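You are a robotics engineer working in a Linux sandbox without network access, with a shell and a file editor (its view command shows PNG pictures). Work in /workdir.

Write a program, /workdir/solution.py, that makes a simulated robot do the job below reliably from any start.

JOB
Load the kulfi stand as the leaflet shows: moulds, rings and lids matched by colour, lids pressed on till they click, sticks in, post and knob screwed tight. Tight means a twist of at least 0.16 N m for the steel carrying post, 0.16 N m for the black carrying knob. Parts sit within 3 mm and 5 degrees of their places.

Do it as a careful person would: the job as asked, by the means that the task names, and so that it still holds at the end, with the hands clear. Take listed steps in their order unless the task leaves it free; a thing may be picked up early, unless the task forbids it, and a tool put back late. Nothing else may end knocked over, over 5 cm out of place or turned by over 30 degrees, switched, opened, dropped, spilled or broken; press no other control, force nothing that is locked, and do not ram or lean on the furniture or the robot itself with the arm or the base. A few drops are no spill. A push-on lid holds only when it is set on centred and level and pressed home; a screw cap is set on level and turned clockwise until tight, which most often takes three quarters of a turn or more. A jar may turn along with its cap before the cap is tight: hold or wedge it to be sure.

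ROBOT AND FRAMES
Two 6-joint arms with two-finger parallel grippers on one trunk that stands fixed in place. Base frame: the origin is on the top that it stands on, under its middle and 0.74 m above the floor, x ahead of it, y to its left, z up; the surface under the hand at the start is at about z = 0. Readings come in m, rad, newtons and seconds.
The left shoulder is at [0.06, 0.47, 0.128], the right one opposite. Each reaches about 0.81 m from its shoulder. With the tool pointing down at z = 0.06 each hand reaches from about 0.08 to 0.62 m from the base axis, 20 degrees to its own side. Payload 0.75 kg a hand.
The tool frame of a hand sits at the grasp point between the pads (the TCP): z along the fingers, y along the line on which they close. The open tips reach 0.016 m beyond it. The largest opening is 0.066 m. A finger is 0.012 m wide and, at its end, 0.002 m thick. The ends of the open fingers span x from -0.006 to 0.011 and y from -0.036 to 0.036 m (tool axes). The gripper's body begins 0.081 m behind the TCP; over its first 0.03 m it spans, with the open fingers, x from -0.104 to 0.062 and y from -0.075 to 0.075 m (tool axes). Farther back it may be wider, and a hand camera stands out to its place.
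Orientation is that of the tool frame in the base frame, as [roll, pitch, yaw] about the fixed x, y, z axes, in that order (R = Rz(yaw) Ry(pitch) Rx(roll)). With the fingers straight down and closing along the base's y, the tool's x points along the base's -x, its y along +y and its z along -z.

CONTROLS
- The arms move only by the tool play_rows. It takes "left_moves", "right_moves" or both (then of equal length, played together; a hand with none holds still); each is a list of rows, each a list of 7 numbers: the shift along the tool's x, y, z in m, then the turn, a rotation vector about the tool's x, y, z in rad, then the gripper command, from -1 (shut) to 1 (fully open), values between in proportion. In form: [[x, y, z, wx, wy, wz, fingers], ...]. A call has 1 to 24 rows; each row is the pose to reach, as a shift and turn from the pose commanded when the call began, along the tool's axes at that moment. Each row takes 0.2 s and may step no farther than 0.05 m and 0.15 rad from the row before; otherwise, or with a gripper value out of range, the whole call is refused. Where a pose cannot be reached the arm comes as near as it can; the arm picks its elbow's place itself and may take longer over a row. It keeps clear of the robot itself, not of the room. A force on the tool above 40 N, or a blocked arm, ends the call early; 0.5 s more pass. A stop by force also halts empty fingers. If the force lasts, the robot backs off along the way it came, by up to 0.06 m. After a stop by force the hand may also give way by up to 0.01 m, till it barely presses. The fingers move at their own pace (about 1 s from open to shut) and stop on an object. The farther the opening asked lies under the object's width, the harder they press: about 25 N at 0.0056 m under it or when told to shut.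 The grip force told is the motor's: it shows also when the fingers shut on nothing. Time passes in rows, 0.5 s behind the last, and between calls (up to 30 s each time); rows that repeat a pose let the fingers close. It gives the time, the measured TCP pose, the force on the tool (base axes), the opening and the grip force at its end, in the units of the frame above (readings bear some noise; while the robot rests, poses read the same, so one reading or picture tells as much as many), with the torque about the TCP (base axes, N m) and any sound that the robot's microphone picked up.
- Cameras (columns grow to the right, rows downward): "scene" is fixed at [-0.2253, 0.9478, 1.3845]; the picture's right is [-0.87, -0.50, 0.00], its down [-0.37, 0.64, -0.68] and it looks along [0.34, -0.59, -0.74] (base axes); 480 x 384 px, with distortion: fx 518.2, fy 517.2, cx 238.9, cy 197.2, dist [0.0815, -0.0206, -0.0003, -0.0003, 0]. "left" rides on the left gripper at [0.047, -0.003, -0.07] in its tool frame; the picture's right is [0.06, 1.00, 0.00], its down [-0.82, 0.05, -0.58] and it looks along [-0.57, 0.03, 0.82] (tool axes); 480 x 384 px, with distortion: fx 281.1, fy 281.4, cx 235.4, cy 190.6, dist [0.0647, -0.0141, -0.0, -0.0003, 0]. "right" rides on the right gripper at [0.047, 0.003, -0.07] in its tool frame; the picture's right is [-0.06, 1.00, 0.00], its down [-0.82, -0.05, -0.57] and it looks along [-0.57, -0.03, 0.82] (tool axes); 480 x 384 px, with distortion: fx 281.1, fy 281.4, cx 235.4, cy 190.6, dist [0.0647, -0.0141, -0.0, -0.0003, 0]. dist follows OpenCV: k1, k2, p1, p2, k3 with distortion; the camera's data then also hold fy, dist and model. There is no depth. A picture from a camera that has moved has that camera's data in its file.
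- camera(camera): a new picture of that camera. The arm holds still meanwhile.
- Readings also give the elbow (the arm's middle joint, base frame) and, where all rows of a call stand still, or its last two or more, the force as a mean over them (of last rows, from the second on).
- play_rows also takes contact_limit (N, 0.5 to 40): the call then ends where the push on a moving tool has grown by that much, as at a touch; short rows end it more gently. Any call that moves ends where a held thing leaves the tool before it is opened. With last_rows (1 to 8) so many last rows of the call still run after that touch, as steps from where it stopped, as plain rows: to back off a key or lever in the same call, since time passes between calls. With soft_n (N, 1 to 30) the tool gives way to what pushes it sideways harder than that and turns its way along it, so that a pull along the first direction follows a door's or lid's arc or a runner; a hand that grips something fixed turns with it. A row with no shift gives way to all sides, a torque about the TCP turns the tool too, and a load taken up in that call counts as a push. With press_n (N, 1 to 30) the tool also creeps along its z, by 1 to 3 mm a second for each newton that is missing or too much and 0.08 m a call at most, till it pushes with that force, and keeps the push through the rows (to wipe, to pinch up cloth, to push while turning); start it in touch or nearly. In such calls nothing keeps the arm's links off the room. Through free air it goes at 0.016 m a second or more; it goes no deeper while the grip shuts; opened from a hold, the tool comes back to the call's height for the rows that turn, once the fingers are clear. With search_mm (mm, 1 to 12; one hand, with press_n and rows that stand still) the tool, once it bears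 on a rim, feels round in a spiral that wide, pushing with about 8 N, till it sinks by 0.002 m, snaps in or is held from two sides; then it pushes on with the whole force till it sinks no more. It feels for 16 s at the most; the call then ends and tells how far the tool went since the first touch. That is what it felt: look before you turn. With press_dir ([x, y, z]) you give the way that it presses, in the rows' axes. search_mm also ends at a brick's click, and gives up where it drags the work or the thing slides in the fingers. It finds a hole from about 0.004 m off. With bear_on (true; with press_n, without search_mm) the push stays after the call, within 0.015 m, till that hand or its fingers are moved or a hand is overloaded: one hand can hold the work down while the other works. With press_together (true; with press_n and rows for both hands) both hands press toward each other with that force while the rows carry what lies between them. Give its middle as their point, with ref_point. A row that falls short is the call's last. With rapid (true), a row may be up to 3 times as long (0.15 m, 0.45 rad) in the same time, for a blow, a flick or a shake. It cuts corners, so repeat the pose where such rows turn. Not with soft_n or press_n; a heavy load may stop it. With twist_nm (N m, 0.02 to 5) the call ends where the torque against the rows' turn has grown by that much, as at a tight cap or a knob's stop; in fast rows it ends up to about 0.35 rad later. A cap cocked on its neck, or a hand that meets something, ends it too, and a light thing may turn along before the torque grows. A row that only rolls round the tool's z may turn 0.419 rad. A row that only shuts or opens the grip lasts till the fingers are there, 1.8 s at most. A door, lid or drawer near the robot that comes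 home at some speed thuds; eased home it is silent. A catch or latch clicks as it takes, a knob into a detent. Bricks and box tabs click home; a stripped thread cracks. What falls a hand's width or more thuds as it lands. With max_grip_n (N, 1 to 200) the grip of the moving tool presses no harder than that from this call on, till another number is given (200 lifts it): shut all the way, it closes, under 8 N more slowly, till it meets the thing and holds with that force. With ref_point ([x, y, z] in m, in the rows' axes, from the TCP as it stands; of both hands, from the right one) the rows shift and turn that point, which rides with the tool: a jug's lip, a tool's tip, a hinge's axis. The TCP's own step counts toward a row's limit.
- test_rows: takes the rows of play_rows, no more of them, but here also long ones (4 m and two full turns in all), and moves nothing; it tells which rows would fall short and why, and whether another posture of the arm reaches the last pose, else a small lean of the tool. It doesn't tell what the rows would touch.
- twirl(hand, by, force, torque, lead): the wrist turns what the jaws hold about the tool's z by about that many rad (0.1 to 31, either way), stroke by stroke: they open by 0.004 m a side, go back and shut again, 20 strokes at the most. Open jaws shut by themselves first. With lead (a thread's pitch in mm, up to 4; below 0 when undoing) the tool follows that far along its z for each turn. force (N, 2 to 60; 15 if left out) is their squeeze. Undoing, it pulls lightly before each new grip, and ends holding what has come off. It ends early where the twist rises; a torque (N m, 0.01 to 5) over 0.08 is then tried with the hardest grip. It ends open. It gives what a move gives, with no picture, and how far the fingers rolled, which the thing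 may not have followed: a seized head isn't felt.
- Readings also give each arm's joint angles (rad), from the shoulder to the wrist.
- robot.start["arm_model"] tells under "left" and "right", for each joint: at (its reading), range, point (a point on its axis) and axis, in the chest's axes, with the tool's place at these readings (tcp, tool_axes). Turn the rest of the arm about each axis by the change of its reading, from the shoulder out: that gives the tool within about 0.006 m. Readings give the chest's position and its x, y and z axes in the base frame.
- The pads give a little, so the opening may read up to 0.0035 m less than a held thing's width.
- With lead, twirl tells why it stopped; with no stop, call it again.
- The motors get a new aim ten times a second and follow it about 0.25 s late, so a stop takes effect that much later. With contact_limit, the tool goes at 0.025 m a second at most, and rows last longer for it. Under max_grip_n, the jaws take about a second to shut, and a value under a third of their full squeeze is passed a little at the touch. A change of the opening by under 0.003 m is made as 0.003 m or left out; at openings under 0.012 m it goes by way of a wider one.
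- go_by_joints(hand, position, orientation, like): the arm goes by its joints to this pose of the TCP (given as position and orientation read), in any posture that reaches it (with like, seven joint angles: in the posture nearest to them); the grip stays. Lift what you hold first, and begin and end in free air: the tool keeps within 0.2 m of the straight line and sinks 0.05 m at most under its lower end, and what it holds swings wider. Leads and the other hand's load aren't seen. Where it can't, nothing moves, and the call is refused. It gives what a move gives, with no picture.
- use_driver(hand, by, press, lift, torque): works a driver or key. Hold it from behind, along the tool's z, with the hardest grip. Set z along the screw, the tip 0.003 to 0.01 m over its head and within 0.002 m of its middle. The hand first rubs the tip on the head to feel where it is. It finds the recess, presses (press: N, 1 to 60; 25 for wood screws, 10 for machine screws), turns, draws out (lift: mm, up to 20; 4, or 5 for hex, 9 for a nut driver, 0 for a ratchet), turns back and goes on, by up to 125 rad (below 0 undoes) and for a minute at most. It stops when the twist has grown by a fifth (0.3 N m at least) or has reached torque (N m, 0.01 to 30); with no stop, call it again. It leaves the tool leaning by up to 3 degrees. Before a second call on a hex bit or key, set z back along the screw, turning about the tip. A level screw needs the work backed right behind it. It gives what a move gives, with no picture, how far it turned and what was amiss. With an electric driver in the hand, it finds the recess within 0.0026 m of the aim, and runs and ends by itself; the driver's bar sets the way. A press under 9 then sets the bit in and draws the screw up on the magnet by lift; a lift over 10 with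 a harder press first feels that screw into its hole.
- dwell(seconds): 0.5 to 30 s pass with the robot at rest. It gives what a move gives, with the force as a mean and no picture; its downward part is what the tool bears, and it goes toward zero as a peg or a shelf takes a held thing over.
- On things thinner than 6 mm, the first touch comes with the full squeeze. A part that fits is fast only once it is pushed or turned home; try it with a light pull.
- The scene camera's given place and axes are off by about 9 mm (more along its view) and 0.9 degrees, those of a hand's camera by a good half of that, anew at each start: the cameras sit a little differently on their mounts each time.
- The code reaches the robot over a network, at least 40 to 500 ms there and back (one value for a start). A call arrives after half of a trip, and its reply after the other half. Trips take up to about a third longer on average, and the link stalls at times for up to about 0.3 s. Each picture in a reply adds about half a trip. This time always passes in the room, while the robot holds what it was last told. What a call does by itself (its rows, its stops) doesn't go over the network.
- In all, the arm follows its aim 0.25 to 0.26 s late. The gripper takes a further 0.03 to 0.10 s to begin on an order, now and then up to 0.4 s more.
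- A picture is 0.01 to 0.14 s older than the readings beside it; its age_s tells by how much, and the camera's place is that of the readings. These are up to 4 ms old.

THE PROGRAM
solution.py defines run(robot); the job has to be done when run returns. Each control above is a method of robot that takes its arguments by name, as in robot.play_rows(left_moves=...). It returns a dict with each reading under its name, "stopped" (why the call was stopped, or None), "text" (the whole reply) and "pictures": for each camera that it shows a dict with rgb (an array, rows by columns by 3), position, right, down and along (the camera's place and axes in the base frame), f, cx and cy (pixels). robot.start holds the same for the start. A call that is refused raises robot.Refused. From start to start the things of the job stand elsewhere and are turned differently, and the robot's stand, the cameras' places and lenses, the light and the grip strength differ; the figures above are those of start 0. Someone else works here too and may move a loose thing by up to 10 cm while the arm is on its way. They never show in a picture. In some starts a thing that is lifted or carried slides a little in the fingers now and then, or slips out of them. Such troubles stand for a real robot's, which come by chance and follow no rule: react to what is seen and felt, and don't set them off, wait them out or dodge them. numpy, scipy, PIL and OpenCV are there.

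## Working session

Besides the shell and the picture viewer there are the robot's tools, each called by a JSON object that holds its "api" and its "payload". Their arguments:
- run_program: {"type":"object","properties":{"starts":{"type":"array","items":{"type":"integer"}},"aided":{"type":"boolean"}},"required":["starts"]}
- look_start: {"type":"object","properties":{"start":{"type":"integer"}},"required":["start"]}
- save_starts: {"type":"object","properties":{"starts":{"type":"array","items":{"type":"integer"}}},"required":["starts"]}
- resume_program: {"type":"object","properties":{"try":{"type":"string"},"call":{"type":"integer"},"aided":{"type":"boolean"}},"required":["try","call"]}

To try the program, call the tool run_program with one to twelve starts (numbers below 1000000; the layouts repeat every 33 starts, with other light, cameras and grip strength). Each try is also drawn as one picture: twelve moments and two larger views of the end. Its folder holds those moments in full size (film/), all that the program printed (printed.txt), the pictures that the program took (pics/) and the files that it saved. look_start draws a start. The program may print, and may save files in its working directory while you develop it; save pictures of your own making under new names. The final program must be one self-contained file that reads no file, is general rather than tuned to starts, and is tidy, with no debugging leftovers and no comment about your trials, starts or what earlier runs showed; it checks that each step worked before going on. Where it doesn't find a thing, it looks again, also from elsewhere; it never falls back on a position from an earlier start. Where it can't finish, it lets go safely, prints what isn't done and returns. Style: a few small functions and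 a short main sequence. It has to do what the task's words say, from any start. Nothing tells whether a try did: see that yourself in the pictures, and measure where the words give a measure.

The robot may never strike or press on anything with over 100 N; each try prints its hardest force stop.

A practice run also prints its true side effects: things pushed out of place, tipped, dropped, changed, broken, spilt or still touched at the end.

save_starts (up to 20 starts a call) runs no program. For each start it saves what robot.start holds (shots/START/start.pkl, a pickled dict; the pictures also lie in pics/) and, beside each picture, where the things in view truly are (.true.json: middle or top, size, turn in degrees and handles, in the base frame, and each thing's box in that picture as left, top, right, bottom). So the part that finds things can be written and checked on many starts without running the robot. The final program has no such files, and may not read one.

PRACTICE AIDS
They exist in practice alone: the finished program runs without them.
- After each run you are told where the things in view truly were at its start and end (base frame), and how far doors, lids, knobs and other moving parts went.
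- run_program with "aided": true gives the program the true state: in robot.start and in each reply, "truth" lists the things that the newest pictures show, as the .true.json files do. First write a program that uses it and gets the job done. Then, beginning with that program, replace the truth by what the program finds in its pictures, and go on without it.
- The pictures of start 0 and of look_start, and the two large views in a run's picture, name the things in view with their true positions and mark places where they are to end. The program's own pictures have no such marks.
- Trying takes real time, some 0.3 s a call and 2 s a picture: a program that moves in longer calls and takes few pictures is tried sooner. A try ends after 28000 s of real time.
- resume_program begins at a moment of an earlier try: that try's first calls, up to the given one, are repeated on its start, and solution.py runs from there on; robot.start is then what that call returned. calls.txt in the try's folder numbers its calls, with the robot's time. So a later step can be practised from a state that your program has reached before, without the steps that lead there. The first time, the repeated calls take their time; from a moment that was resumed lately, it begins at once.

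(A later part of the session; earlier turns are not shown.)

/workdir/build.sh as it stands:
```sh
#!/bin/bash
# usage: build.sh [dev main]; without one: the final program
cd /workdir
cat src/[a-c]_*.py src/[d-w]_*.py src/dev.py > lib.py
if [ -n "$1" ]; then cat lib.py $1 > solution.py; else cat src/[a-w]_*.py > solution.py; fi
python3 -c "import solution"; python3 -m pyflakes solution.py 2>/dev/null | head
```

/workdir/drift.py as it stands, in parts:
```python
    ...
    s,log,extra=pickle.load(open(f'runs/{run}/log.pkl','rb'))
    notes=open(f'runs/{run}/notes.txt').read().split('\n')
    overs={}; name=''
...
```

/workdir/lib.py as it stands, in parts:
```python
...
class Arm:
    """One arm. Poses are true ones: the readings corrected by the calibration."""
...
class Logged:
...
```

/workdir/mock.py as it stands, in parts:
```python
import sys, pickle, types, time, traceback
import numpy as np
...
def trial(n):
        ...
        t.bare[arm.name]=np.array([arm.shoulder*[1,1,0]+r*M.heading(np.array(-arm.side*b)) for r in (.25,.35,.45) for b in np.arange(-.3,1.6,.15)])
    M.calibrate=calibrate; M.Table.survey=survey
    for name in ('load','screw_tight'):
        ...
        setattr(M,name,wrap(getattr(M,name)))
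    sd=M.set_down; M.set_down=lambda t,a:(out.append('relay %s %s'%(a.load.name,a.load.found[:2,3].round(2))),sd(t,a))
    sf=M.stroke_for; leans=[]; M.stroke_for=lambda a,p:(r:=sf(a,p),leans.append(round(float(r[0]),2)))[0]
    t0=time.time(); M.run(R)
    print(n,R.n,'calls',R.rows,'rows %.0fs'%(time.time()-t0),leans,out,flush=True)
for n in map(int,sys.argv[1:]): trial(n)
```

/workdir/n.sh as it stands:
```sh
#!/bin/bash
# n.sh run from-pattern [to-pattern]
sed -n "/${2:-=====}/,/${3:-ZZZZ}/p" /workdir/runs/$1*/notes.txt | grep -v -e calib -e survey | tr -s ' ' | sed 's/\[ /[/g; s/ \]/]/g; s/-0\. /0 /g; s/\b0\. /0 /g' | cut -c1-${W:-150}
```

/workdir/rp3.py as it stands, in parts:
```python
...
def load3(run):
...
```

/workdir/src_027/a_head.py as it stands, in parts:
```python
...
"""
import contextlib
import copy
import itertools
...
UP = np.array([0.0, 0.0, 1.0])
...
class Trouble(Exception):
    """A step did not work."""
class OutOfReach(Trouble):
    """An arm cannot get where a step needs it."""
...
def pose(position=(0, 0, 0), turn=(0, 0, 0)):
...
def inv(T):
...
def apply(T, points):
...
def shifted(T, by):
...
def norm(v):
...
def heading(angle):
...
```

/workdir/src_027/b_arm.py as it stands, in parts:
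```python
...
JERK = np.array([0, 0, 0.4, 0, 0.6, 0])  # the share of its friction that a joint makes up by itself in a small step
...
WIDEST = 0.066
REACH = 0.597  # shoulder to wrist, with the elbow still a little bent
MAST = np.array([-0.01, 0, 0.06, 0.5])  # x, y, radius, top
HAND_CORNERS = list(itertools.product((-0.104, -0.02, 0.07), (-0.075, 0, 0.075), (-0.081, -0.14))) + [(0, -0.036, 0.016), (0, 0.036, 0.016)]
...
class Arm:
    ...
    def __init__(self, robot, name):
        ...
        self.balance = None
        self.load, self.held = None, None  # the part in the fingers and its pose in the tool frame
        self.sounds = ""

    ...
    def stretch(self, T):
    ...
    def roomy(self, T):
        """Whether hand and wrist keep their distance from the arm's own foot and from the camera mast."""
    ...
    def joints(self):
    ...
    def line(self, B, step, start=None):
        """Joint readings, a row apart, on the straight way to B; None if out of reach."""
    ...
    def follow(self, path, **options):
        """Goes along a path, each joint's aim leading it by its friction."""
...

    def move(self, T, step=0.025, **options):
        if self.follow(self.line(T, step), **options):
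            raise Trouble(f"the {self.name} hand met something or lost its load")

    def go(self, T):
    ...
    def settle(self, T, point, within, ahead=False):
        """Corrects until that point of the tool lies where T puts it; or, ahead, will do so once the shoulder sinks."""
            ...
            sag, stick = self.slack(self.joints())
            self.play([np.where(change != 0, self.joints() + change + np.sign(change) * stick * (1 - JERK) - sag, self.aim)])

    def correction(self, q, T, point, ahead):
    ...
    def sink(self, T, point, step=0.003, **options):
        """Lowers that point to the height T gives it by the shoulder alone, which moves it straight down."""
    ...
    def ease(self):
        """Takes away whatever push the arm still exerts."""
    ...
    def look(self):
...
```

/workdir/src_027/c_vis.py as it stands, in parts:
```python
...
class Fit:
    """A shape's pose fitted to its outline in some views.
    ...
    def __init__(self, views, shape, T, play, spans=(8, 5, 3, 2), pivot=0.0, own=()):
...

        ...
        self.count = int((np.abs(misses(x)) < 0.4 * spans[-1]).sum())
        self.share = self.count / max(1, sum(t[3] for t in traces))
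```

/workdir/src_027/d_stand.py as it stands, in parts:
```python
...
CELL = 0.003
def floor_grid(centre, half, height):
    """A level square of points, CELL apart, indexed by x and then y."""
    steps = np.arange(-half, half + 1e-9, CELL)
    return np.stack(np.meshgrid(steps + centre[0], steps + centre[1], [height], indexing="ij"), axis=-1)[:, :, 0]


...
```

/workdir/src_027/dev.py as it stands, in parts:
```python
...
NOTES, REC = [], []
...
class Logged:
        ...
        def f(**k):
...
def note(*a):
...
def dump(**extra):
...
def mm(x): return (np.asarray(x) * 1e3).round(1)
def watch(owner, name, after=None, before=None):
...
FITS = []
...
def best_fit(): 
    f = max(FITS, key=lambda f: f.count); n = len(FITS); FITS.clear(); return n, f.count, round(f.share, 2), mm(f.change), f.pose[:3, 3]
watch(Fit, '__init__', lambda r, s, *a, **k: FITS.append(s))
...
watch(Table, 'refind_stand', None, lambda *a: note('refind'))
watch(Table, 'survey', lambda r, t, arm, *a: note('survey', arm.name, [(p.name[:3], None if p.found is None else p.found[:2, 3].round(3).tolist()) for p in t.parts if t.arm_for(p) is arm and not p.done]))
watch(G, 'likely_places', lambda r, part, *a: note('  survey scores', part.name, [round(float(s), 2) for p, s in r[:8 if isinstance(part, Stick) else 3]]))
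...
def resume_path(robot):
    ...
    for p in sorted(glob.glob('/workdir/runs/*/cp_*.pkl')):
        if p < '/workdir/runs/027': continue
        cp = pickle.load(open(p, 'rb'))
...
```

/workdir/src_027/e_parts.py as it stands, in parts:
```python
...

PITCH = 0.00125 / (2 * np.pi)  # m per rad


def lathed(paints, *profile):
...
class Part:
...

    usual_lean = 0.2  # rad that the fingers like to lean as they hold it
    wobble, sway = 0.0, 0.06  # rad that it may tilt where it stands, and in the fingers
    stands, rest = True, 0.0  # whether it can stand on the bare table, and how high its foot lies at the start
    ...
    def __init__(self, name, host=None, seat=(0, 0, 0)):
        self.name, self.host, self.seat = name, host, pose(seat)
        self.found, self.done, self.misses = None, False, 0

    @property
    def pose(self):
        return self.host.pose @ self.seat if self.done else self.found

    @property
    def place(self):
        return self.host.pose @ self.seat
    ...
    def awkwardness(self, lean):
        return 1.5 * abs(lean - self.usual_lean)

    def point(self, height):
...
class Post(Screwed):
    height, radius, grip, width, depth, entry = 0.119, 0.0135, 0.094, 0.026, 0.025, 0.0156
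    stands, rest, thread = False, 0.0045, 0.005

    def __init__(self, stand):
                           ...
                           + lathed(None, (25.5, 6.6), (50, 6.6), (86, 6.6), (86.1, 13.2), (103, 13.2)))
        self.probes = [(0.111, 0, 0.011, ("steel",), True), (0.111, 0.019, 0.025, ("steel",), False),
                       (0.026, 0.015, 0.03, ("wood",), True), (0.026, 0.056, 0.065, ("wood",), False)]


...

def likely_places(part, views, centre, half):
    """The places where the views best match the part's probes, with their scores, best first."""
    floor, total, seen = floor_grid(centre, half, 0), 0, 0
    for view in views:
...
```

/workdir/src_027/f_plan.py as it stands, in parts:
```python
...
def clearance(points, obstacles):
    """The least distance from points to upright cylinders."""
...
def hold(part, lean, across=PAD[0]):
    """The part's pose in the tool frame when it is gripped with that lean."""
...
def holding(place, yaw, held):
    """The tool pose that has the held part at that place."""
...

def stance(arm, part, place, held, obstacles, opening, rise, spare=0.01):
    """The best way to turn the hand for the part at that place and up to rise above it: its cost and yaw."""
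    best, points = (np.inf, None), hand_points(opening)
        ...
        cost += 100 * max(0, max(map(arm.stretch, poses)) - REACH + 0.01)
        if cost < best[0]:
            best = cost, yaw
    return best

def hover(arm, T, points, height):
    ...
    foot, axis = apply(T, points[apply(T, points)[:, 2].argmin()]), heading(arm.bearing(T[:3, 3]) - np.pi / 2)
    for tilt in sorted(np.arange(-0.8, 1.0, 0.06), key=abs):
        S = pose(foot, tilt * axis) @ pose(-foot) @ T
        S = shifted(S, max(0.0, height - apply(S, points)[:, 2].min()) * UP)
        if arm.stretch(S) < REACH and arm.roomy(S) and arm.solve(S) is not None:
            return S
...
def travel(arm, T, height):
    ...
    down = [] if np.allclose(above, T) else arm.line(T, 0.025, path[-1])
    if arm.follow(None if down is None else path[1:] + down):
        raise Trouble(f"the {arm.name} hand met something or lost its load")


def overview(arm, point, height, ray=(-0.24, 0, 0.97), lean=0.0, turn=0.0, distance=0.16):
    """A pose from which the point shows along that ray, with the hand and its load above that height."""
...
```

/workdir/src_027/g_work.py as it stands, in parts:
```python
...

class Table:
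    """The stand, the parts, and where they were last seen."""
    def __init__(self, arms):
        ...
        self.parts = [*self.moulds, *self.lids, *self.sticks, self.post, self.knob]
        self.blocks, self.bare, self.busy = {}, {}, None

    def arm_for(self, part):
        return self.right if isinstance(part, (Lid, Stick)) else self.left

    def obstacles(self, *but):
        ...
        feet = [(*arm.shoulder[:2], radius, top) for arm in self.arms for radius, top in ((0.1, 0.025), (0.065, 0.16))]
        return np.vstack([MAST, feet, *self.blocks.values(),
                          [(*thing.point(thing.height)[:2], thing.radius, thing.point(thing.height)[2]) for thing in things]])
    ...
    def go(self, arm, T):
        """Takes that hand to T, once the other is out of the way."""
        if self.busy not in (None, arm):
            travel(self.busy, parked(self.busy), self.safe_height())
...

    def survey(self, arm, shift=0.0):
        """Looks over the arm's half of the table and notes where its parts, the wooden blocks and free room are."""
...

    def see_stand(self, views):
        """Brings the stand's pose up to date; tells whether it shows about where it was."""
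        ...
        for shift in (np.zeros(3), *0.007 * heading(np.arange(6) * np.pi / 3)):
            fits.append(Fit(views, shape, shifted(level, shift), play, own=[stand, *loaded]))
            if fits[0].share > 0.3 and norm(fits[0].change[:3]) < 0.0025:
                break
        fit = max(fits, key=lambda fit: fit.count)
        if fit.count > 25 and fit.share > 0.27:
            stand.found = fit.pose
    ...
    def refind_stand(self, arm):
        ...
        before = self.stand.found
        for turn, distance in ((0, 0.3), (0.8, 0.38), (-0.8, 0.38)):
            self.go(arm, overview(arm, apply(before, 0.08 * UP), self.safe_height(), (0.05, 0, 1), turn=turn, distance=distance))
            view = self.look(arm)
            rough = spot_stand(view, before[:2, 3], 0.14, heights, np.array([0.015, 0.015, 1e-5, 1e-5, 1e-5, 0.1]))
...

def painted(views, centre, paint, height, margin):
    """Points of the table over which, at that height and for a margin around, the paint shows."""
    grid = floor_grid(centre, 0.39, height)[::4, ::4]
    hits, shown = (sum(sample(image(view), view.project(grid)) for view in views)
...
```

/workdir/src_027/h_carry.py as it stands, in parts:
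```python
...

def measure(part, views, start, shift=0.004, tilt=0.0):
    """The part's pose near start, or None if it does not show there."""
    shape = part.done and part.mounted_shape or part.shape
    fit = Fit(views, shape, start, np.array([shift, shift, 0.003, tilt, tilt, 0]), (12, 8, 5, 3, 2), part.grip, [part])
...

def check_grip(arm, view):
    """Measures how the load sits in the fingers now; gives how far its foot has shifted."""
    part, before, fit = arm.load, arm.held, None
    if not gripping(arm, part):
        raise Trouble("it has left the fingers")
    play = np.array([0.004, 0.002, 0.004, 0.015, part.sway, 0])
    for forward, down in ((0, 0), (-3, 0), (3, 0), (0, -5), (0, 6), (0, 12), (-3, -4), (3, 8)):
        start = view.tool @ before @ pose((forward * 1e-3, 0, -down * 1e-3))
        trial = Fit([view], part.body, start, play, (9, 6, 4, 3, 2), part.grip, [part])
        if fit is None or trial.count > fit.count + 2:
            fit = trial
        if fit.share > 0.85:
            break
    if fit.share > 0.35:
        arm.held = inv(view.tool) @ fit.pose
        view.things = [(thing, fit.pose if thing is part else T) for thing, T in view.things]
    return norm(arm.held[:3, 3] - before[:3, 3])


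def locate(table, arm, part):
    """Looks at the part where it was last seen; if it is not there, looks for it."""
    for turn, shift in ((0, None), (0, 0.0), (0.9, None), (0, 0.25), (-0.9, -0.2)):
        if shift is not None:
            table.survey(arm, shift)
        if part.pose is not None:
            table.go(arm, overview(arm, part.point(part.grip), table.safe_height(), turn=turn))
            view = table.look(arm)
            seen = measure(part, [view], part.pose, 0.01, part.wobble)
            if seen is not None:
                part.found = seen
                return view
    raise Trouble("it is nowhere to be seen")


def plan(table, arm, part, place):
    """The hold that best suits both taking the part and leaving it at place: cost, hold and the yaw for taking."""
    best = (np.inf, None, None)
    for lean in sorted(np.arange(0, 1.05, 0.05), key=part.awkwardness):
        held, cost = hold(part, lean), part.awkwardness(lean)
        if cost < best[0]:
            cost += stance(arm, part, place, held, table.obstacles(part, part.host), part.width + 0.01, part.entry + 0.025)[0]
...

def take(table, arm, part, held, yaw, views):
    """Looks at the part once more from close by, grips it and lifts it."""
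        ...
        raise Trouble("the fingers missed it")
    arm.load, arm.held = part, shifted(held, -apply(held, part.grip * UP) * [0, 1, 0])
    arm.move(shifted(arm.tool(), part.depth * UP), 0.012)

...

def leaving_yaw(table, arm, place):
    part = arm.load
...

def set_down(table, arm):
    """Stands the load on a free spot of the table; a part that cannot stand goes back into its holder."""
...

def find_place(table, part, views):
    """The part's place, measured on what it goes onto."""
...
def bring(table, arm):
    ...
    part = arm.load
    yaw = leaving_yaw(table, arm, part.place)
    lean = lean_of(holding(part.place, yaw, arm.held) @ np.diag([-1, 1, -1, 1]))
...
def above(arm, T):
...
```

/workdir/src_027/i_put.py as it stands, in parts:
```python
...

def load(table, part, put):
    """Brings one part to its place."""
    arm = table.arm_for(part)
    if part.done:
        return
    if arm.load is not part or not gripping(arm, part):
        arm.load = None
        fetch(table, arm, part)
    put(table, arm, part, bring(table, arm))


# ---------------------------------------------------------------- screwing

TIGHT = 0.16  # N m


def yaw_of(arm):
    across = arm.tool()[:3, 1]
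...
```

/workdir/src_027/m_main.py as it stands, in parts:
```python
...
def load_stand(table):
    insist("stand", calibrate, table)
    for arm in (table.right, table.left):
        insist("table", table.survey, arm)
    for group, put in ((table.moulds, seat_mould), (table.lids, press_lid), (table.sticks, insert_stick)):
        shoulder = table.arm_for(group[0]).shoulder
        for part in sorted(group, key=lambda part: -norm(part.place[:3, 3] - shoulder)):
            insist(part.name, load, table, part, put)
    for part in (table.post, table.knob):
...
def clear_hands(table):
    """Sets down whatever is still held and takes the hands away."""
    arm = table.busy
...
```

```bash
cd /workdir; python3 - <<'E'
import re
def sub(f,a,b,n=1):
    s=open('src/'+f).read(); assert s.count(a)>=1,(f,a); assert n==0 or s.count(a)==n,(f,a,s.count(a)); open('src/'+f,'w').write(s.replace(a,b))
sub('a_head.py','import contextlib\n','import collections\nimport contextlib\n')
sub('b_arm.py','MAST = np.array([-0.01, 0, 0.06, 0.5])','MAST = np.array([-0.045, 0, 0.06, 0.5])')
sub('b_arm.py','''        self.load, self.held = None, None  # the part in the fingers and its pose in the tool frame
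''','''        self.load = None  # the part in the fingers
        self.held, self.taken = None, None  # its pose in the tool frame: now, and when it was gripped
''')
sub('b_arm.py','''    def move(self, T, step=0.025, **options):
        if self.follow(self.line(T, step), **options):
            raise Trouble(f"the {self.name} hand met something or lost its load")
''','''    def expect_free(self, stopped):
        if stopped:
            raise Trouble(f"the {self.name} hand met something or lost its load")

    def move(self, T, step=0.025, **options):
        self.expect_free(self.follow(self.line(T, step), **options))
''')
sub('b_arm.py','''            self.play([np.where(change != 0, self.joints() + change + np.sign(change) * stick * (1 - JERK) - sag, self.aim)])
''','''            aim = self.joints() + change + np.sign(change) * stick * (1 - JERK) - sag
            self.expect_free(self.play([np.where(change != 0, aim, self.aim)]))
''')
sub('c_vis.py','''        self.share = self.count / max(1, sum(t[3] for t in traces))
''','''        shown = sum(t[3] for t in traces)
        self.share, self.score = self.count / max(1, shown), 1.5 * self.count - 0.5 * shown
''')
sub('d_stand.py','''    """A level square of points, CELL apart, indexed by x and then y."""
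    steps = np.arange(-half, half + 1e-9, CELL)
    return np.stack(np.meshgrid(steps + centre[0], steps + centre[1], [height], indexing="ij"), axis=-1)[:, :, 0]
''','''    """A level patch of points, CELL apart, indexed by x and then y."""
    xs, ys = (middle + np.arange(-size, size + 1e-9, CELL) for middle, size in zip(centre, np.broadcast_to(half, 2)))
    return np.stack(np.meshgrid(xs, ys, [height], indexing="ij"), axis=-1)[:, :, 0]
''')
sub('e_parts.py','''PITCH = 0.00125 / (2 * np.pi)  # m per rad
''','''PITCH = 0.00125 / (2 * np.pi)  # m per rad
WORK_AREA = (0.25, 0), (0.39, 0.63)  # middle and half sizes
''')
sub('e_parts.py','''    usual_lean = 0.2  # rad that the fingers like to lean as they hold it
''','''    usual_lean, easy_lean = 0.2, 0.4  # rad that the fingers like to lean as they hold it, and up to which the camera sees well
''')
sub('e_parts.py','''        self.found, self.done, self.misses = None, False, 0
''','''        self.found, self.stop, self.done, self.misses = None, None, False, 0  # stop: a spot to set it down on first
''')
sub('e_parts.py','return 1.5 * abs(lean - self.usual_lean)','return 1.5 * abs(lean - self.usual_lean) + 8 * max(0, lean - self.easy_lean)')
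sub('e_parts.py','''    stands, rest, thread = False, 0.0045, 0.005
''','''    easy_lean, rest, thread = 0.27, 0.0045, 0.005
''')
sub('e_parts.py','''(0.026, 0.015, 0.03, ("wood",), True), (0.026, 0.056''','''(0.026, 0.015, 0.03, ("wood", "table"), True), (0.026, 0.056''')
sub('e_parts.py','''def likely_places(part, views, centre, half):''','''def likely_places(part, views):''')
sub('e_parts.py','floor_grid(centre, half, 0), 0, 0','floor_grid(*WORK_AREA, 0), 0, 0')
sub('f_plan.py','''        if cost < best[0]:
            best = cost, yaw
''','''        if cost < best[0] and room > -0.004:
            best = cost, yaw
''')
sub('f_plan.py','''    for tilt in sorted(np.arange(-0.8, 1.0, 0.06), key=abs):
''','''    for cramped, tilt in itertools.product((False, True), sorted(np.arange(-0.8, 1.0, 0.06), key=abs)):
''')
sub('f_plan.py','if arm.stretch(S) < REACH and arm.roomy(S) and','if arm.stretch(S) < REACH and (cramped or arm.roomy(S)) and')
sub('f_plan.py','''    if arm.follow(None if down is None else path[1:] + down):
        raise Trouble(f"the {arm.name} hand met something or lost its load")
''','''    arm.expect_free(arm.follow(None if down is None else path[1:] + down))
''')
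s=open('src/g_work.py').read()
a=s.index('    def survey'); b=s.index('    def see_stand')
s=s[:a]+'''    def survey(self, shift=0.0):
        """Looks over the whole table and notes where the loose parts, the wooden blocks and free room are."""
        views = []
        for arm, (radius, bearings) in itertools.product(self.arms[::-1], SWEEPS):
            for bearing in bearings:
                spot = arm.shoulder * [1, 1, 0] + radius * heading(-arm.side * (bearing + shift))
                with contextlib.suppress(OutOfReach):
                    self.go(arm, overview(arm, spot, self.safe_height(), lean=(radius - 0.45) * 0.9, distance=0.38))
                    views.append(arm.look())
        self.take_stock(views)

    def take_stock(self, views):
        loose = [part for part in self.parts if not part.done]
        sticks = [part for part in loose if isinstance(part, Stick)]
        for group in [[part] for part in loose if part not in sticks] + [sticks] * bool(sticks):
            places = [place for place, _ in likely_places(group[0], views) if norm(place - self.stand.point(0)) > self.stand.radius]
            for part, place in itertools.zip_longest(group, places[:len(group)]):
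                part.found = None if place is None else pose(place + part.rest * UP)
        self.blocks = np.array([(x, y, 0.01, 0.032) for x, y, _ in painted(views, "wood", 0.028, 0)]).reshape(-1, 4)
        self.bare = np.vstack([painted(views, "table", 0, 0.04), *(part.point(0) * [1, 1, 0] for part in loose if part.found is not None)])

    def free_spots(self, part):
        """Some places, well apart, where the part can stand; first those that both arms reach with ease."""
        spots, obstacles, chosen = self.bare[self.bare[:, 0] > 0.1], self.obstacles(part), []
        room = np.array([clearance(spot[None], obstacles) for spot in spots])
        far = sum(np.maximum(norm(spots[:, :2] - arm.shoulder[:2]) - 0.5, 0) for arm in self.arms)
        for index in np.argsort(far - 0.5 * np.minimum(room, 0.09)):
            if len(chosen) < 8 and room[index] > part.radius + 0.03 and all(norm(spots[index] - spot) > 0.06 for spot in chosen):
                chosen.append(spots[index])
        return [pose(spot) for spot in chosen]

'''+s[b:]
open('src/g_work.py','w').write(s)
sub('g_work.py','''class Table:''','''SWEEPS = ((0.17, (1.8, 1.1, 0.4)), (0.36, (0.1, 0.65, 1.2, 1.7)), (0.54, (1.35, 0.85, 0.35)))  # from a shoulder: radius, bearings


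class Table:''')
sub('g_work.py','''        self.blocks, self.bare, self.busy = {}, {}, None

    def arm_for(self, part):
        return self.right if isinstance(part, (Lid, Stick)) else self.left
''','''        self.blocks, self.bare, self.busy = np.zeros((0, 4)), None, self.left
''')
sub('g_work.py','''        return np.vstack([MAST, feet, *self.blocks.values(),''','''        return np.vstack([MAST, (0, 0, 0.055, 0.06), feet, self.blocks,''')
sub('g_work.py','if self.busy not in (None, arm):','if self.busy is not arm:')
sub('g_work.py','''Fit(views, shape, shifted(level, shift), play, own=[stand, *loaded]))
            if fits[0].share > 0.3 and''','''Fit(views, shape, shifted(level, shift), play, (10, 6, 4), own=[stand, *loaded]))
            if fits[0].share > 0.4 and''')
sub('g_work.py','''        fit = max(fits, key=lambda fit: fit.count)
        if fit.count > 25 and fit.share > 0.27:''','''        fit = max(fits, key=lambda fit: fit.score)
        if fit.count > 14 and fit.share > 0.33:''')
sub('g_work.py','''        for turn, distance in ((0, 0.3), (0.8, 0.38), (-0.8, 0.38)):
            self.go(arm, overview(arm, apply(before, 0.08 * UP), self.safe_height(), (0.05, 0, 1), turn=turn, distance=distance))
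''','''        for ray in ((-0.24, 0, 0.97), (-0.26, 0.45, 0.86), (-0.26, -0.45, 0.86)):
            self.go(arm, overview(arm, apply(before, 0.08 * UP), self.safe_height(), ray, distance=0.34))
''')
sub('g_work.py','def painted(views, centre, paint, height, margin):','def painted(views, paint, height, margin):')
sub('g_work.py','floor_grid(centre, 0.39, height)','floor_grid(*WORK_AREA, height)')

s=open('src/h_carry.py').read()
a=s.index('def check_grip'); b=s.index('def take(')
s=s[:a]+'''def check_grip(arm, view):
    """Measures how the load sits in the fingers now; gives how far its foot has shifted."""
    part, before, fit = arm.load, arm.held, None
    if not gripping(arm, part):
        raise Trouble("it has left the fingers")
    play = np.array([0.004, 0.002, 0.004, 0.015, part.sway, 0])
    for start in [before, arm.taken] + [before @ pose(slide) for slide in SLIDES]:
        trial = Fit([view], part.body, view.tool @ start, play, (9, 6, 4, 3, 2), part.grip, [part])
        if fit is None or trial.score > fit.score + 4:
            fit = trial
        if fit.share > 0.85:
            break
    if fit.share > 0.35:
        arm.held = inv(view.tool) @ fit.pose
        view.things = [(thing, fit.pose if thing is part else T) for thing, T in view.things]
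    return norm(arm.held[:3, 3] - before[:3, 3])


def leaving(table, arm, part, held, spot, spare=0.01):
    """Cost and yaw for leaving the part at a spot or, with none, at its place."""
    if spot is None:
        return stance(arm, part.place, held, table.obstacles(part, part.host), part.width + 0.01, part.entry + 0.025, spare)
    return stance(arm, spot, held, table.obstacles(part), part.width + 0.01, 0.045, spare)


def plan(table, part, start, spot=None):
    """The arm and the hold that best suit taking the part at start and leaving it at a spot or its place."""
    best = Move(np.inf, None, None, None, None)
    for lean, arm in itertools.product(sorted(np.arange(0, 1.05, 0.05), key=part.awkwardness), table.arms):
        held, cost = hold(part, lean), part.awkwardness(lean)
        if cost < best.cost and norm(start[:3, 3] - arm.shoulder) < REACH + arm.hand_length:
            cost += leaving(table, arm, part, held, spot)[0]
            if cost < best.cost:
                more, yaw = stance(arm, start, held, table.obstacles(part), min(WIDEST, part.width + 0.02), part.depth)
                best = min(best, Move(cost + more, arm, held, yaw, spot), key=lambda move: move.cost)
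    return best


def route(table, part):
    """The part's best next move: to its place, or to a free spot from which either hand takes it anew."""
    best = plan(table, part, part.pose)
    for spot in table.free_spots(part) if part.stands and best.cost > DETOUR else ():
        cost = DETOUR + plan(table, part, spot).cost
        if cost < best.cost:
            move = plan(table, part, part.pose, spot)
            best = min(best, move._replace(cost=move.cost + cost), key=lambda move: move.cost)
    return best


'''+s[b:]
a=s.index('def leaving_yaw'); b=s.index('def find_place')
s=s[:a]+'''def leaving_yaw(table, arm, spot=None):
    _, yaw = leaving(table, arm, arm.load, arm.held, spot, -0.003)
    if yaw is None:
        raise OutOfReach("its place is out of reach")
    return yaw


def set_down(table, arm, spot):
    """Stands the load on that spot."""
    part, yaw = arm.load, leaving_yaw(table, arm, spot)
    table.go(arm, shifted(holding(spot, yaw, arm.held), 0.045 * UP))
    check_grip(arm, table.look(arm))
    T = holding(spot, yaw, arm.held)
    arm.settle(shifted(T, 0.045 * UP), arm.held[:3, 3], 0.001)
    arm.move(shifted(T, 0.008 * UP), 0.008, touching=True)
    arm.sink(shifted(T, -0.002 * UP), arm.held[:3, 3])
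    part.found = shifted(spot, above(arm, T) * [1, 1, 0])
    let_go(arm, part)


def choose_stick(table, stick):
    """Sticks are all alike: takes the one that is handiest for this lid."""
    def cost(other):
        stick.found, other.found = other.found, stick.found
        value = plan(table, stick, stick.found).cost
        stick.found, other.found = other.found, stick.found
        return value

    best = min((other for other in table.sticks if other.found is not None and not other.done), key=cost, default=stick)
    stick.found, best.found = best.found, stick.found


def fetch(table, part):
    """Looks at the part where it was last seen and picks it up; if it is not there, looks for it."""
    for turn, shift in ((0, None), (0, 0.0), (0.9, None), (0, 0.25), (-0.9, -0.2)):
        if shift is not None:
            table.survey(shift)
        if isinstance(part, Stick):
            choose_stick(table, part)
        if part.pose is None:
            continue
        cost, arm, held, yaw, part.stop = route(table, part)
        if arm is None:
            continue
        arm.opening = min(WIDEST, part.width + 0.02)
        table.go(arm, overview(arm, part.point(part.grip), table.safe_height(), turn=turn))
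        view = table.look(arm)
        seen = measure(part, [view], part.pose, 0.01, part.wobble)
        if seen is not None:
            part.found = seen
            return take(table, arm, part, held, yaw, [view] * bool(part.wobble))
    raise Trouble("it is nowhere to be seen within reach")


'''+s[b:]
open('src/h_carry.py','w').write(s)
sub('h_carry.py','''

def measure(''','''SLIDES = np.array([(-3, 0, 0), (3, 0, 0), (0, 0, 5), (0, 0, -6), (0, 0, -12), (-3, 0, 4), (3, 0, -8)]) * 1e-3  # in the fingers
DETOUR = 1.0  # what setting a part down on its way costs, beside the awkwardness of the holds
Move = collections.namedtuple("Move", "cost arm held yaw spot")


def measure(''')
sub('h_carry.py','''    arm.load, arm.held = part, shifted(held, -apply(held, part.grip * UP) * [0, 1, 0])
''','''    arm.load = part
    arm.held = arm.taken = shifted(held, -apply(held, part.grip * UP) * [0, 1, 0])
''')
sub('h_carry.py','yaw = leaving_yaw(table, arm, part.place)','yaw = leaving_yaw(table, arm)')
sub('f_plan.py','def stance(arm, part, place, held, obstacles, opening, rise, spare=0.01):\n    """The best way to turn the hand for the part at that place','def stance(arm, place, held, obstacles, opening, rise, spare=0.01):\n    """The best way to turn the hand for a part at that place')
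s=open('src/i_put.py').read()
a=s.index('def load('); b=s.index('# ---------------------------------------------------------------- screwing')
s=s[:a]+'''def load(table, part, put):
    """Brings one part to its place."""
    for _ in range(4):
        if part.done:
            return
        if table.busy.load is not part or not gripping(table.busy, part):
            table.busy.load = None
            fetch(table, part)
        if part.stop is None:
            put(table, table.busy, part, bring(table, table.busy))
        else:
            set_down(table, table.busy, part.stop)
    if not part.done:
        raise Trouble("no hold takes it to its place")


'''+s[b:]
open('src/i_put.py','w').write(s)
sub('m_main.py','''    for arm in (table.right, table.left):
        insist("table", table.survey, arm)
    for group, put in ((table.moulds, seat_mould), (table.lids, press_lid), (table.sticks, insert_stick)):
        shoulder = table.arm_for(group[0]).shoulder
        for part in sorted(group, key=lambda part: -norm(part.place[:3, 3] - shoulder)):
''','''    insist("table", table.survey)
    for group, put, arm in ((table.moulds, seat_mould, table.left), (table.lids, press_lid, table.right),
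                            (table.sticks, insert_stick, table.right)):
        for part in sorted(group, key=lambda part: -norm(part.place[:3, 3] - arm.shoulder)):
''')
sub('m_main.py','''    """Sets down whatever is still held and takes the hands away."""''','''    """Puts back whatever is still held and takes the hands away."""''')
sub('m_main.py','set_down(table, arm)','set_down(table, arm, arm.load.found)')
# dev
sub('dev.py',"watch(Table, 'survey', lambda r, t, arm, *a: note('survey', arm.name, [(p.name[:3], None if p.found is None else p.found[:2, 3].round(3).tolist()) for p in t.parts if t.arm_for(p) is arm and not p.done]))",
 "watch(Table, 'take_stock', lambda r, t, *a: note('survey', [(p.name[:3], None if p.found is None else p.found[:2, 3].round(3).tolist()) for p in t.parts if not p.done]))")
s=open('src/dev.py').read()
s=re.sub(r"watch\(G, 'plan'.*\n","watch(G, 'route', lambda r, t, part: note('plan', part.name, r.cost, *(() if r.arm is None else (r.arm.name, 'lean', round(np.arccos(-r.held[2, 2]), 2), 'turn', round(r.yaw - r.arm.bearing(part.pose[:3, 3]), 2), None if r.spot is None else r.spot[:2, 3]))))\n",s)
s=s.replace("f = max(FITS, key=lambda f: f.count)","f = max(FITS, key=lambda f: f.score)").replace("p < '/workdir/runs/027'","p < '/workdir/runs/029'")
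open('src/dev.py','w').write(s)
E
./build.sh ex/full.py
cat > t7.py <<'E'
from rp3 import *
import sys
for run in sys.argv[1:]:
    log,extra,table,V,P=load3(run)
    first=[int(l.split()[0]) for l in open(f'runs/{run}/notes.txt') if 'CHECKPOINT Mould' in l][0]
    cal=[int(l.split()[0]) for l in open(f'runs/{run}/notes.txt') if ' calib ' in l][-1]
    cp=pickle.load(open(f'runs/{run}/cp_Mould.pkl','rb')); table.stand.found=cp['things'][0][0]
    views=[v for i,v in V.items() if cal<i<=first]; NOTES.clear(); t0=time.time()
    table.take_stock(views)
    err=[norm((p.found-x[0])[:2,3]) for p,x in zip(table.parts,cp['things'][1:]) if not isinstance(p,Stick)]
    st=[min(norm((p.found-x[0])[:2,3]) for x in cp['things'][13:19]) for p in table.sticks]
    print(run,len(views),'%.0fs'%(time.time()-t0),mm(max(err)),mm(max(st)),len(table.blocks),len(table.bare),' '.join(n[n.index('['):].replace(', ',',').replace('0.','.') for n in NOTES if 'scores' in n),flush=True)
    pickle.dump((table.blocks,table.bare,[p.found for p in table.parts],table.stand.found),open(f'v/stock_{int(run[9:])%33}.pkl','wb'))
    del log,V,views
E
python3 t7.py 027_start{111,114,129,127,130,102,121}
```

```text
027_start111 20 22s 4.0 6.1 326 1691 [.29] [.34,.07,.05] [.47] [.21] [.5] [.47,.06] [.93,.21,.2] [.73,.21,.19] [.95,.32,.23] [.92,.24,.09] [.81,.24,.1] [.93,.19,.14] [.61,.49,.49] [.77,.57,.25] [.73,.73,.73,.7,.68,.64,.32,.05]
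027_start114 20 23s 3.2 3.2 344 2130 [.31] [.64,.05] [.52] [.3] [.6] [.53] [.92,.23,.21] [.91,.21,.19] [.92,.33,.26] [.89,.33,.21] [.84,.35,.13] [.89,.25,.24] [.76,.53,.48] [.88,.27,.23] [.74,.74,.72,.69,.67,.62,.15,.11]
027_start129 20 22s 3.6 3.2 347 1803 [.34] [.48,.08,.06] [.52] [.29] [.24] [.38] [.9,.19,.15] [.91,.2,.17] [.94,.32,.19] [.9,.28,.22] [.94,.12,.08] [.92,.21,.18] [.72,.49,.49] [.87,.27,.2] [.78,.77,.75,.74,.7,.57,.24,.07]
027_start127 20 20s 3.6 3.6 353 1847 [.25] [.31,.08,.07] [.45] [.27] [.4] [.28] [.93,.24,.14] [.93,.22,.2] [.94,.31,.22] [.94,.26,.1] [.92,.19,.15] [.93,.23,.22] [.8,.64,.56] [.78,.25,.23] [.77,.74,.73,.73,.68,.61,.22,.08]
027_start130 20 21s 2.0 3.2 324 2209 [.37] [.28,.08] [.52] [.21] [.33] [.41] [.89,.2,.17] [.9,.25,.24] [.91,.32,.15] [.89,.27,.2] [.88,.11,.07] [.94,.27,.18] [.6,.56,.51] [.86,.27,.24] [.74,.74,.73,.65,.6,.39,.1]
027_start102 20 21s 4.0 3.2 338 1945 [.34] [.28,.08,.08] [.44] [.3,.05] [.21] [.42] [.93,.27,.23] [.93,.26,.18] [.95,.32,.22] [.91,.2,.14] [.89,.13,.11] [.94,.39,.21] [.73,.52,.51] [.83,.24,.21] [.77,.74,.7,.7,.69,.69,.3,.06]
027_start121 20 24s 976.4 6.3 346 2232 [.3] [.66,.11] [.5] [.24] [.21] [.35] [.92,.23,.11] [.59,.23,.21] [.9,.34,.19] [.88,.25,.14] [.93,.12,.07] [.9,.25,.15] [.61,.61,.45] [.91,.22,.2] [.73,.7,.69,.69,.68,.64,.06]
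```

```bash
cd /workdir; python3 - <<'E'
def sub(f,a,b,n=1):
    s=open(f).read(); assert s.count(a)==n,(f,a,s.count(a)); open(f,'w').write(s.replace(a,b))
sub('src/e_parts.py','''        self.probes = [(0.111, 0, 0.011, ("steel",), True), (0.111, 0.019, 0.025, ("steel",), False),
                       (0.026, 0.015, 0.03, ("wood", "table"), True), (0.026, 0.056, 0.065, ("wood",), False)]
''','''
    @property
    def probes(self):
        return [(0.111, 0, 0.011, ("steel",), True), (0.111, 0.019, 0.025, ("steel",), False),
                (0.026, 0.015, 0.03, ("wood" if self.rest else "table",), True), (0.026, 0.056, 0.065, ("wood",), False)]
''')
sub('src/h_carry.py','''    part.found = shifted(spot, above(arm, T) * [1, 1, 0])
''','''    part.found, part.rest = shifted(spot, above(arm, T) * [1, 1, 0]), spot[2, 3]
''')
s=open('mock.py').read()
a=s.index('    def survey'); b=s.index('    M.calibrate=')
s=s[:a]+'''    def survey(t,shift=0):
        if t.bare is not None: return
        if os.path.exists(f'v/stock_{n}.pkl'):
            t.blocks,t.bare,f,t.stand.found=pickle.load(open(f'v/stock_{n}.pkl','rb'))
            for p,x in zip(t.parts,f): p.found=x
            if t.post.found[1,3]>0: return
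            t.post.found=M.pose((.45,.35,.0045)); return
        used=[np.array(x['centre'][:2]) for x in TH]; sticks=[x for x in TH if 'stick' in x['name'] and 'rack' not in x['name'] and 'hold' not in x['name']]
        for p in t.parts:
            arm=t.right if isinstance(p,(M.Lid,M.Stick)) else t.left
            c=[x for x in TH if not isinstance(p,M.Stick) and p.name.split()[0] in x['name'] and p.name.split()[-1]==x['name'].split()[-1] and 'stand' not in x['name']]
            if isinstance(p,M.Stick) and sticks: c=[sticks.pop()]
            if c: xy=c[0]['centre'][:2]
            else:
                while True:
                    xy=arm.shoulder[:2]+rng.uniform(.19,.5)*M.heading(-arm.side*rng.uniform(0,1.5))[:2]
                    if min(M.norm(xy-u) for u in used)>.08 and M.norm(xy-t.stand.point(0)[:2])>.17: used.append(xy); break
            p.found=M.pose((*xy,p.rest))
        g=M.floor_grid((.25,0),(.24,.6),0)[::4,::4].reshape(-1,3)
        t.bare=np.vstack([g[M.norm(g[:,None,:2]-np.array(used)).min(1)>.075],*(p.point(0)*[1,1,0] for p in t.parts)])
'''+s[b:]
s=s.replace("import sys, pickle","import os, sys, pickle")
s=s.replace("""    sd=M.set_down; M.set_down=lambda t,a:(out.append('relay %s %s'%(a.load.name,a.load.found[:2,3].round(2))),sd(t,a))""",
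"""    rt=M.route
    def route(t,p):
        r=rt(t,p)
        if r.arm is None: out.append('NOPLAN '+p.name); return r
        lean=np.arccos(-r.held[2,2]); home='r' if isinstance(p,(M.Lid,M.Stick)) else 'l'
        if r.spot is not None or r.cost>2.5 or lean>.52 or r.arm.name[0]!=home: out.append('%s%s %s %.2f c%.1f%s'%(p.name[:2],type(p).__name__[0],r.arm.name[0],lean,r.cost,'' if r.spot is None else ' >%.2f,%.2f'%tuple(r.spot[:2,3])))
        return r
    M.route=route""")
s=s.replace("leans,out,flush","leans,' | '.join(out),flush")
open('mock.py','w').write(s)
E
./build.sh ex/full.py; (python3 t7.py 027_start{121,115,108} > /dev/null & python3 t7.py 027_start{116,120,123} >/dev/null; wait); ls v/stock*; (python3 mock.py 12 15 16 24 & python3 mock.py 9 17 21 30; wait)
```

```text
v/stock_12.pkl
v/stock_15.pkl
v/stock_16.pkl
v/stock_17.pkl
v/stock_21.pkl
v/stock_22.pkl
v/stock_24.pkl
v/stock_28.pkl
v/stock_3.pkl
v/stock_30.pkl
v/stock_31.pkl
v/stock_9.pkl
9 629 calls 4026 rows 61s [0.05, 0.6, 0.15, 0.7] blL r 0.20 c1.1 >0.14,0.02 | blL l 0.20 c0.1 | grL l 0.20 c0.0 | yeL r 0.20 c1.5 >0.15,0.02 | yeL l 0.40 c0.5 | puL l 0.20 c0.2 | blS r 0.85 c4.7 | grS r 0.85 c4.7 | orS r 0.60 c2.2 | yeS r 0.60 c2.2
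17 626 calls 3874 rows 56s [0.1, 0.5, 0.15, 0.55] yeM l 0.05 c1.5 >0.14,0.02 | grL l 0.20 c0.0 | blL r 0.20 c1.1 >0.18,0.01 | blL l 0.20 c0.1 | grS r 0.75 c3.7 | blS r 0.75 c3.7 | yeS r 0.55 c1.7
21 635 calls 4036 rows 45s [0.15, 0.05, 0.2, 0.15] reM l 0.20 c1.0 >0.16,0.02 | reM r 0.20 c0.0 | grL l 0.20 c0.2 | knK l 0.00 c1.4 >0.15,0.01 | knK r 0.25 c0.4
30 620 calls 3943 rows 49s [0.4, 0.0, 0.45, 0.05] yeM l 0.20 c1.0 >0.15,0.02 | yeM r 0.20 c0.0 | reM l 0.20 c1.0 >0.15,0.02 | reM r 0.20 c0.0 | poP l 0.00 c1.2 >0.15,0.01 | poP r 0.15 c0.2
Still running in the background as job /tmp/bash_jobs.1000/f8c457a995ba (pid 7386).
```

```bash
sleep 30; cat /tmp/bash_jobs.1000/f8c457a995ba/stdout | tail -4; cat /tmp/bash_jobs.1000/f8c457a995ba/stderr; ps aux | grep mock | head
```

```text
9 629 calls 4026 rows 61s [0.05, 0.6, 0.15, 0.7] blL r 0.20 c1.1 >0.14,0.02 | blL l 0.20 c0.1 | grL l 0.20 c0.0 | yeL r 0.20 c1.5 >0.15,0.02 | yeL l 0.40 c0.5 | puL l 0.20 c0.2 | blS r 0.85 c4.7 | grS r 0.85 c4.7 | orS r 0.60 c2.2 | yeS r 0.60 c2.2
17 626 calls 3874 rows 56s [0.1, 0.5, 0.15, 0.55] yeM l 0.05 c1.5 >0.14,0.02 | grL l 0.20 c0.0 | blL r 0.20 c1.1 >0.18,0.01 | blL l 0.20 c0.1 | grS r 0.75 c3.7 | blS r 0.75 c3.7 | yeS r 0.55 c1.7
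21 635 calls 4036 rows 45s [0.15, 0.05, 0.2, 0.15] reM l 0.20 c1.0 >0.16,0.02 | reM r 0.20 c0.0 | grL l 0.20 c0.2 | knK l 0.00 c1.4 >0.15,0.01 | knK r 0.25 c0.4
30 620 calls 3943 rows 49s [0.4, 0.0, 0.45, 0.05] yeM l 0.20 c1.0 >0.15,0.02 | yeM r 0.20 c0.0 | reM l 0.20 c1.0 >0.15,0.02 | reM r 0.20 c0.0 | poP l 0.00 c1.2 >0.15,0.01 | poP r 0.15 c0.2
agent     7435  0.0  0.0   4320  2652 ?        S    18:32   0:00 grep mock
```

```bash
cd /workdir; cat > t8.py <<'E'
from lib import *
import sys
n=int(sys.argv[1])
start=pickle.load(open(f'shots/{n}/start.pkl','rb'))
class R: pass
R.start=start; Logged(type('X',(),dict(start=start,Refused=Exception)))
t=Table([Arm(R,a) for a in ('left','right')])
t.blocks,t.bare,f,t.stand.found=pickle.load(open(f'v/stock_{n}.pkl','rb'))
for p,x in zip(t.parts,f): p.found=x
for p in t.moulds+t.lids: p.done=True
s=max(t.sticks,key=lambda p:norm(p.place[:3,3]-t.right.shoulder)); print(s.name,s.place[:3,3],norm(s.place[:2,3]-t.right.shoulder[:2]),[o.found[:2,3] for o in t.sticks])
arm=t.right
for lean in np.arange(.6,1.3,.05):
    held=hold(s,lean); t0=time.time()
    print(round(lean,2),np.round(leaving(t,arm,s,held,None)[0],2),[round(float(stance(arm,o.found,held,t.obstacles(o),.033,s.depth)[0]),1) for o in t.sticks],round(time.time()-t0,1))
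E
python3 t8.py 12; python3 t8.py 9; W=120 ./n.sh 027_start108 "CHECKPOINT Stick" "===== post" | grep -E "plan|in hand|sink|TROU|measure" | head -40
```

```text
blue mould's stick [0.312  0.1702 0.0572] 0.687961167848831 [array([ 0.418, -0.153]), array([ 0.436, -0.102]), array([ 0.472, -0.177]), array([ 0.397, -0.204]), array([ 0.454, -0.228]), array([ 0.49 , -0.126])]
0.6 inf [0.3, 0.3, 0.2, 0.0, 0.1, 0.2] 0.9
0.65 inf [0.3, 0.3, 0.2, 0.1, 0.1, 0.2] 1.0
0.7 inf [0.3, 0.3, 0.3, 0.1, 0.1, 0.3] 1.3
0.75 inf [0.3, 0.3, 0.3, 0.1, 0.1, 0.5] 1.5
0.8 0.0 [0.3, 0.3, 0.3, 0.1, 0.1, 0.7] 1.5
0.85 0.0 [0.3, 0.3, 0.3, 0.1, 0.1, 0.7] 1.4
0.9 0.0 [0.3, 0.3, 0.3, 0.1, 0.1, 0.8] 1.4
0.95 0.0 [0.3, 0.3, 0.3, 0.1, 0.1, 0.8] 1.3
1.0 0.06 [0.3, 0.3, 0.4, 0.0, 0.1, 0.8] 1.3
1.05 0.09 [0.3, 0.3, 0.4, 0.0, 0.1, 0.8] 1.4
1.1 0.4 [0.3, 0.3, 0.4, 0.0, 0.1, 0.9] 1.3
1.15 1.62 [0.3, 0.3, 0.4, 0.0, 0.1, 0.9] 1.3
1.2 5.08 [0.3, 0.3, 0.4, 0.0, 0.1, 0.9] 1.5
1.25 inf [0.3, 0.3, 0.4, 0.0, 0.1, 0.9] 1.5
blue mould's stick [0.4259 0.119  0.0572] 0.6934960161662181 [array([ 0.454, -0.135]), array([ 0.511, -0.195]), array([ 0.508, -0.249]), array([ 0.448, -0.246]), array([ 0.451, -0.192]), array([ 0.514, -0.138])]
0.6 inf [0.2, 0.2, 0.2, 0.0, 0.1, 0.2] 0.9
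0.65 inf [0.2, 0.2, 0.2, 0.0, 0.1, 0.2] 1.0
0.7 inf [0.2, 0.4, 0.2, 0.1, 0.1, 0.4] 1.2
0.75 inf [0.2, 0.5, 0.2, 0.1, 0.1, 0.5] 1.3
0.8 inf [0.2, 0.6, 0.2, 0.1, 0.1, 0.6] 1.3
0.85 0.0 [0.2, 0.7, 0.2, 0.1, 0.1, 0.6] 1.3
0.9 0.0 [0.2, 0.9, 0.2, 0.1, 0.1, 1.8] 1.4
0.95 0.0 [0.1, 0.8, 0.2, 0.1, 0.1, 3.9] 1.4
1.0 0.02 [0.1, 0.8, 0.2, 0.0, 0.2, 4.8] 1.3
1.05 0.18 [0.1, 0.7, 0.2, 0.0, 0.2, 4.6] 1.5
1.1 0.4 [0.1, 0.7, 0.2, 0.0, 0.2, 4.5] 1.6
1.15 1.62 [0.1, 0.7, 0.2, 0.0, 0.2, 4.4] 1.6
1.2 5.08 [0.2, 0.7, 0.2, 0.0, 0.2, 4.4] 1.6
1.25 inf [0.2, 0.7, 0.2, 0.0, 0.2, 4.5] 1.7
 441 measure blue mould's stick 56 1.0 [4.3 0.8 -1.6 29.8 0.6 -0.] [0.4493 -0.244 0.0049]
 441 plan blue mould's stick 1.065 lean 0.85 turn 0.3
 443 measure blue mould's stick 81 0.6 [-0.7 -0.1 1.8 9.5 11.2 -0.] [0.4478 -0.2435 0.0068]
 450 in hand blue mould's stick 8 46 0.82 [0.7 0.1 -1. -6.1 -4. -0.] w 0.0108
 450 measure blue lid 35 0.9 [-0.4 -0.7 -0.3 0 0 -0.] [0.4248 0.1186 0.0954]
 453 in hand blue mould's stick 8 46 0.82 [0 0 0 -0.4 0 -0.] w 0.0108
 453 measure blue lid 35 0.9 [-0.4 -0.7 -0.3 0 0 -0.] [0.4248 0.1186 0.0954]
 455 sink [-0.3 -0.1 1.3] z 100.1 [0.9 0.6 3.1]
 461 measure blue mould's stick 42 0.91 [-3.1 1.5 -1.1 -1.2 1.1 -0.] [0.4272 0.1212 0.0566]
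 463 measure green mould's stick 53 0.98 [0.4 1.2 -1.6 29.3 -0.3 -0.] [0.5084 -0.2467 0.0049]
 463 plan green mould's stick 1.065 lean 0.85 turn 0.3
 465 measure green mould's stick 85 0.64 [-0.7 -0.1 1.6 9.3 17.3 0.] [0.5065 -0.2462 0.0065]
 471 in hand green mould's stick 8 46 0.82 [0.3 0 -0.4 -14.2 2.6 0.] w 0.0108
 471 measure green lid 36 0.97 [-2.3 1. -1.6 0 0 0.] [0.4823 0.0813 0.0941]
 474 in hand green mould's stick 8 45 0.8 [0.2 0.1 -0.1 -3.7 -4.3 -0.] w 0.0108
 474 measure green lid 36 0.97 [-2.3 1. -1.6 0 0 0.] [0.4823 0.0813 0.0941]
 479 sink [1.6 0.3 2.7] z 101.4 [-2.6 -4.3 0.1]
 485 measure green mould's stick 32 0.71 [-2.6 2.1 -1. 0.2 0.5 -0.] [0.4835 0.0815 0.0568]
 487 measure orange mould's stick 57 0.97 [3.8 3.3 -2. 28.5 3.1 -0.] [0.4516 -0.1877 0.0045]
 487 plan orange mould's stick 0.6 lean 0.6 turn -0.0
 489 measure orange mould's stick 119 0.88 [-0.6 -0.1 2.3 12.7 -2.5 0.] [0.4512 -0.187 0.0068]
 495 in hand orange mould's stick 7 59 0.95 [-0.1 -0.1 2.1 -0.5 -4.8 0.] w 0.0111
 495 measure orange lid 35 0.95 [-0.6 1.2 -0.2 0 0 0.] [0.365 0.0899 0.0955]
 498 in hand orange mould's stick 1 59 0.95 [0 0 0 -0.6 -1.7 -0.] w 0.0111
 498 measure orange lid 47 0.96 [-0.7 1.2 -0.3 0 0 -0.] [0.3651 0.0901 0.0954]
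 503 sink [-0.6 -0.7 -0.9] z 97.8 [-1.9 -6.1 -0.1]
 510 measure orange mould's stick 35 0.83 [-2.4 1.6 -1.1 0 0.2 0.] [0.3656 0.0917 0.0566]
 512 measure yellow mould's stick 58 0.97 [1.7 0.5 -1.6 46.1 11.9 -0.] [0.4549 -0.1323 0.005]
 512 plan yellow mould's stick 0.6 lean 0.6 turn -0.0
 514 measure yellow mould's stick 104 0.79 [-0.6 0 1.9 13.2 0.4 0.] [0.4543 -0.1314 0.0069]
 521 in hand yellow mould's stick 3 56 0.88 [1.5 0.1 -1.7 -11.9 -2.5 -0.] w 0.0111
 521 measure yellow lid 36 0.97 [-1.1 1.6 -1.2 0 0 0.] [0.4769 0.0123 0.0946]
 524 in hand yellow mould's stick 8 47 0.77 [-2.1 -0.2 4.6 1.6 3.3 0.] w 0.0111
 527 in hand yellow mould's stick 8 47 0.77 [-0.2 0 0.1 2. -0.4 0.] w 0.0111
 527 measure yellow lid 42 0.95 [-0.7 1.4 -0.9 0 0 0.] [0.4766 0.012 0.0949]
 531 sink [0.5 1.2 1.9] z 100.6 [-1.8 -2.6 1.2]
 537 measure yellow mould's stick 29 0.64 [-2.2 2.3 -1.6 1. -0.3 0.] [0.4777 0.0133 0.0561]
 539 measure purple mould's stick 57 0.97 [0.9 2.2 -1.9 38.1 22.6 -0.] [0.5102 -0.1911 0.0047]
 539 plan purple mould's stick 0.15 lean 0.3 turn -0.0
 541 measure purple mould's stick 115 0.91 [-0.3 -0.1 1.6 6.1 -3.8 -0.] [0.5102 -0.1908 0.0063]
```

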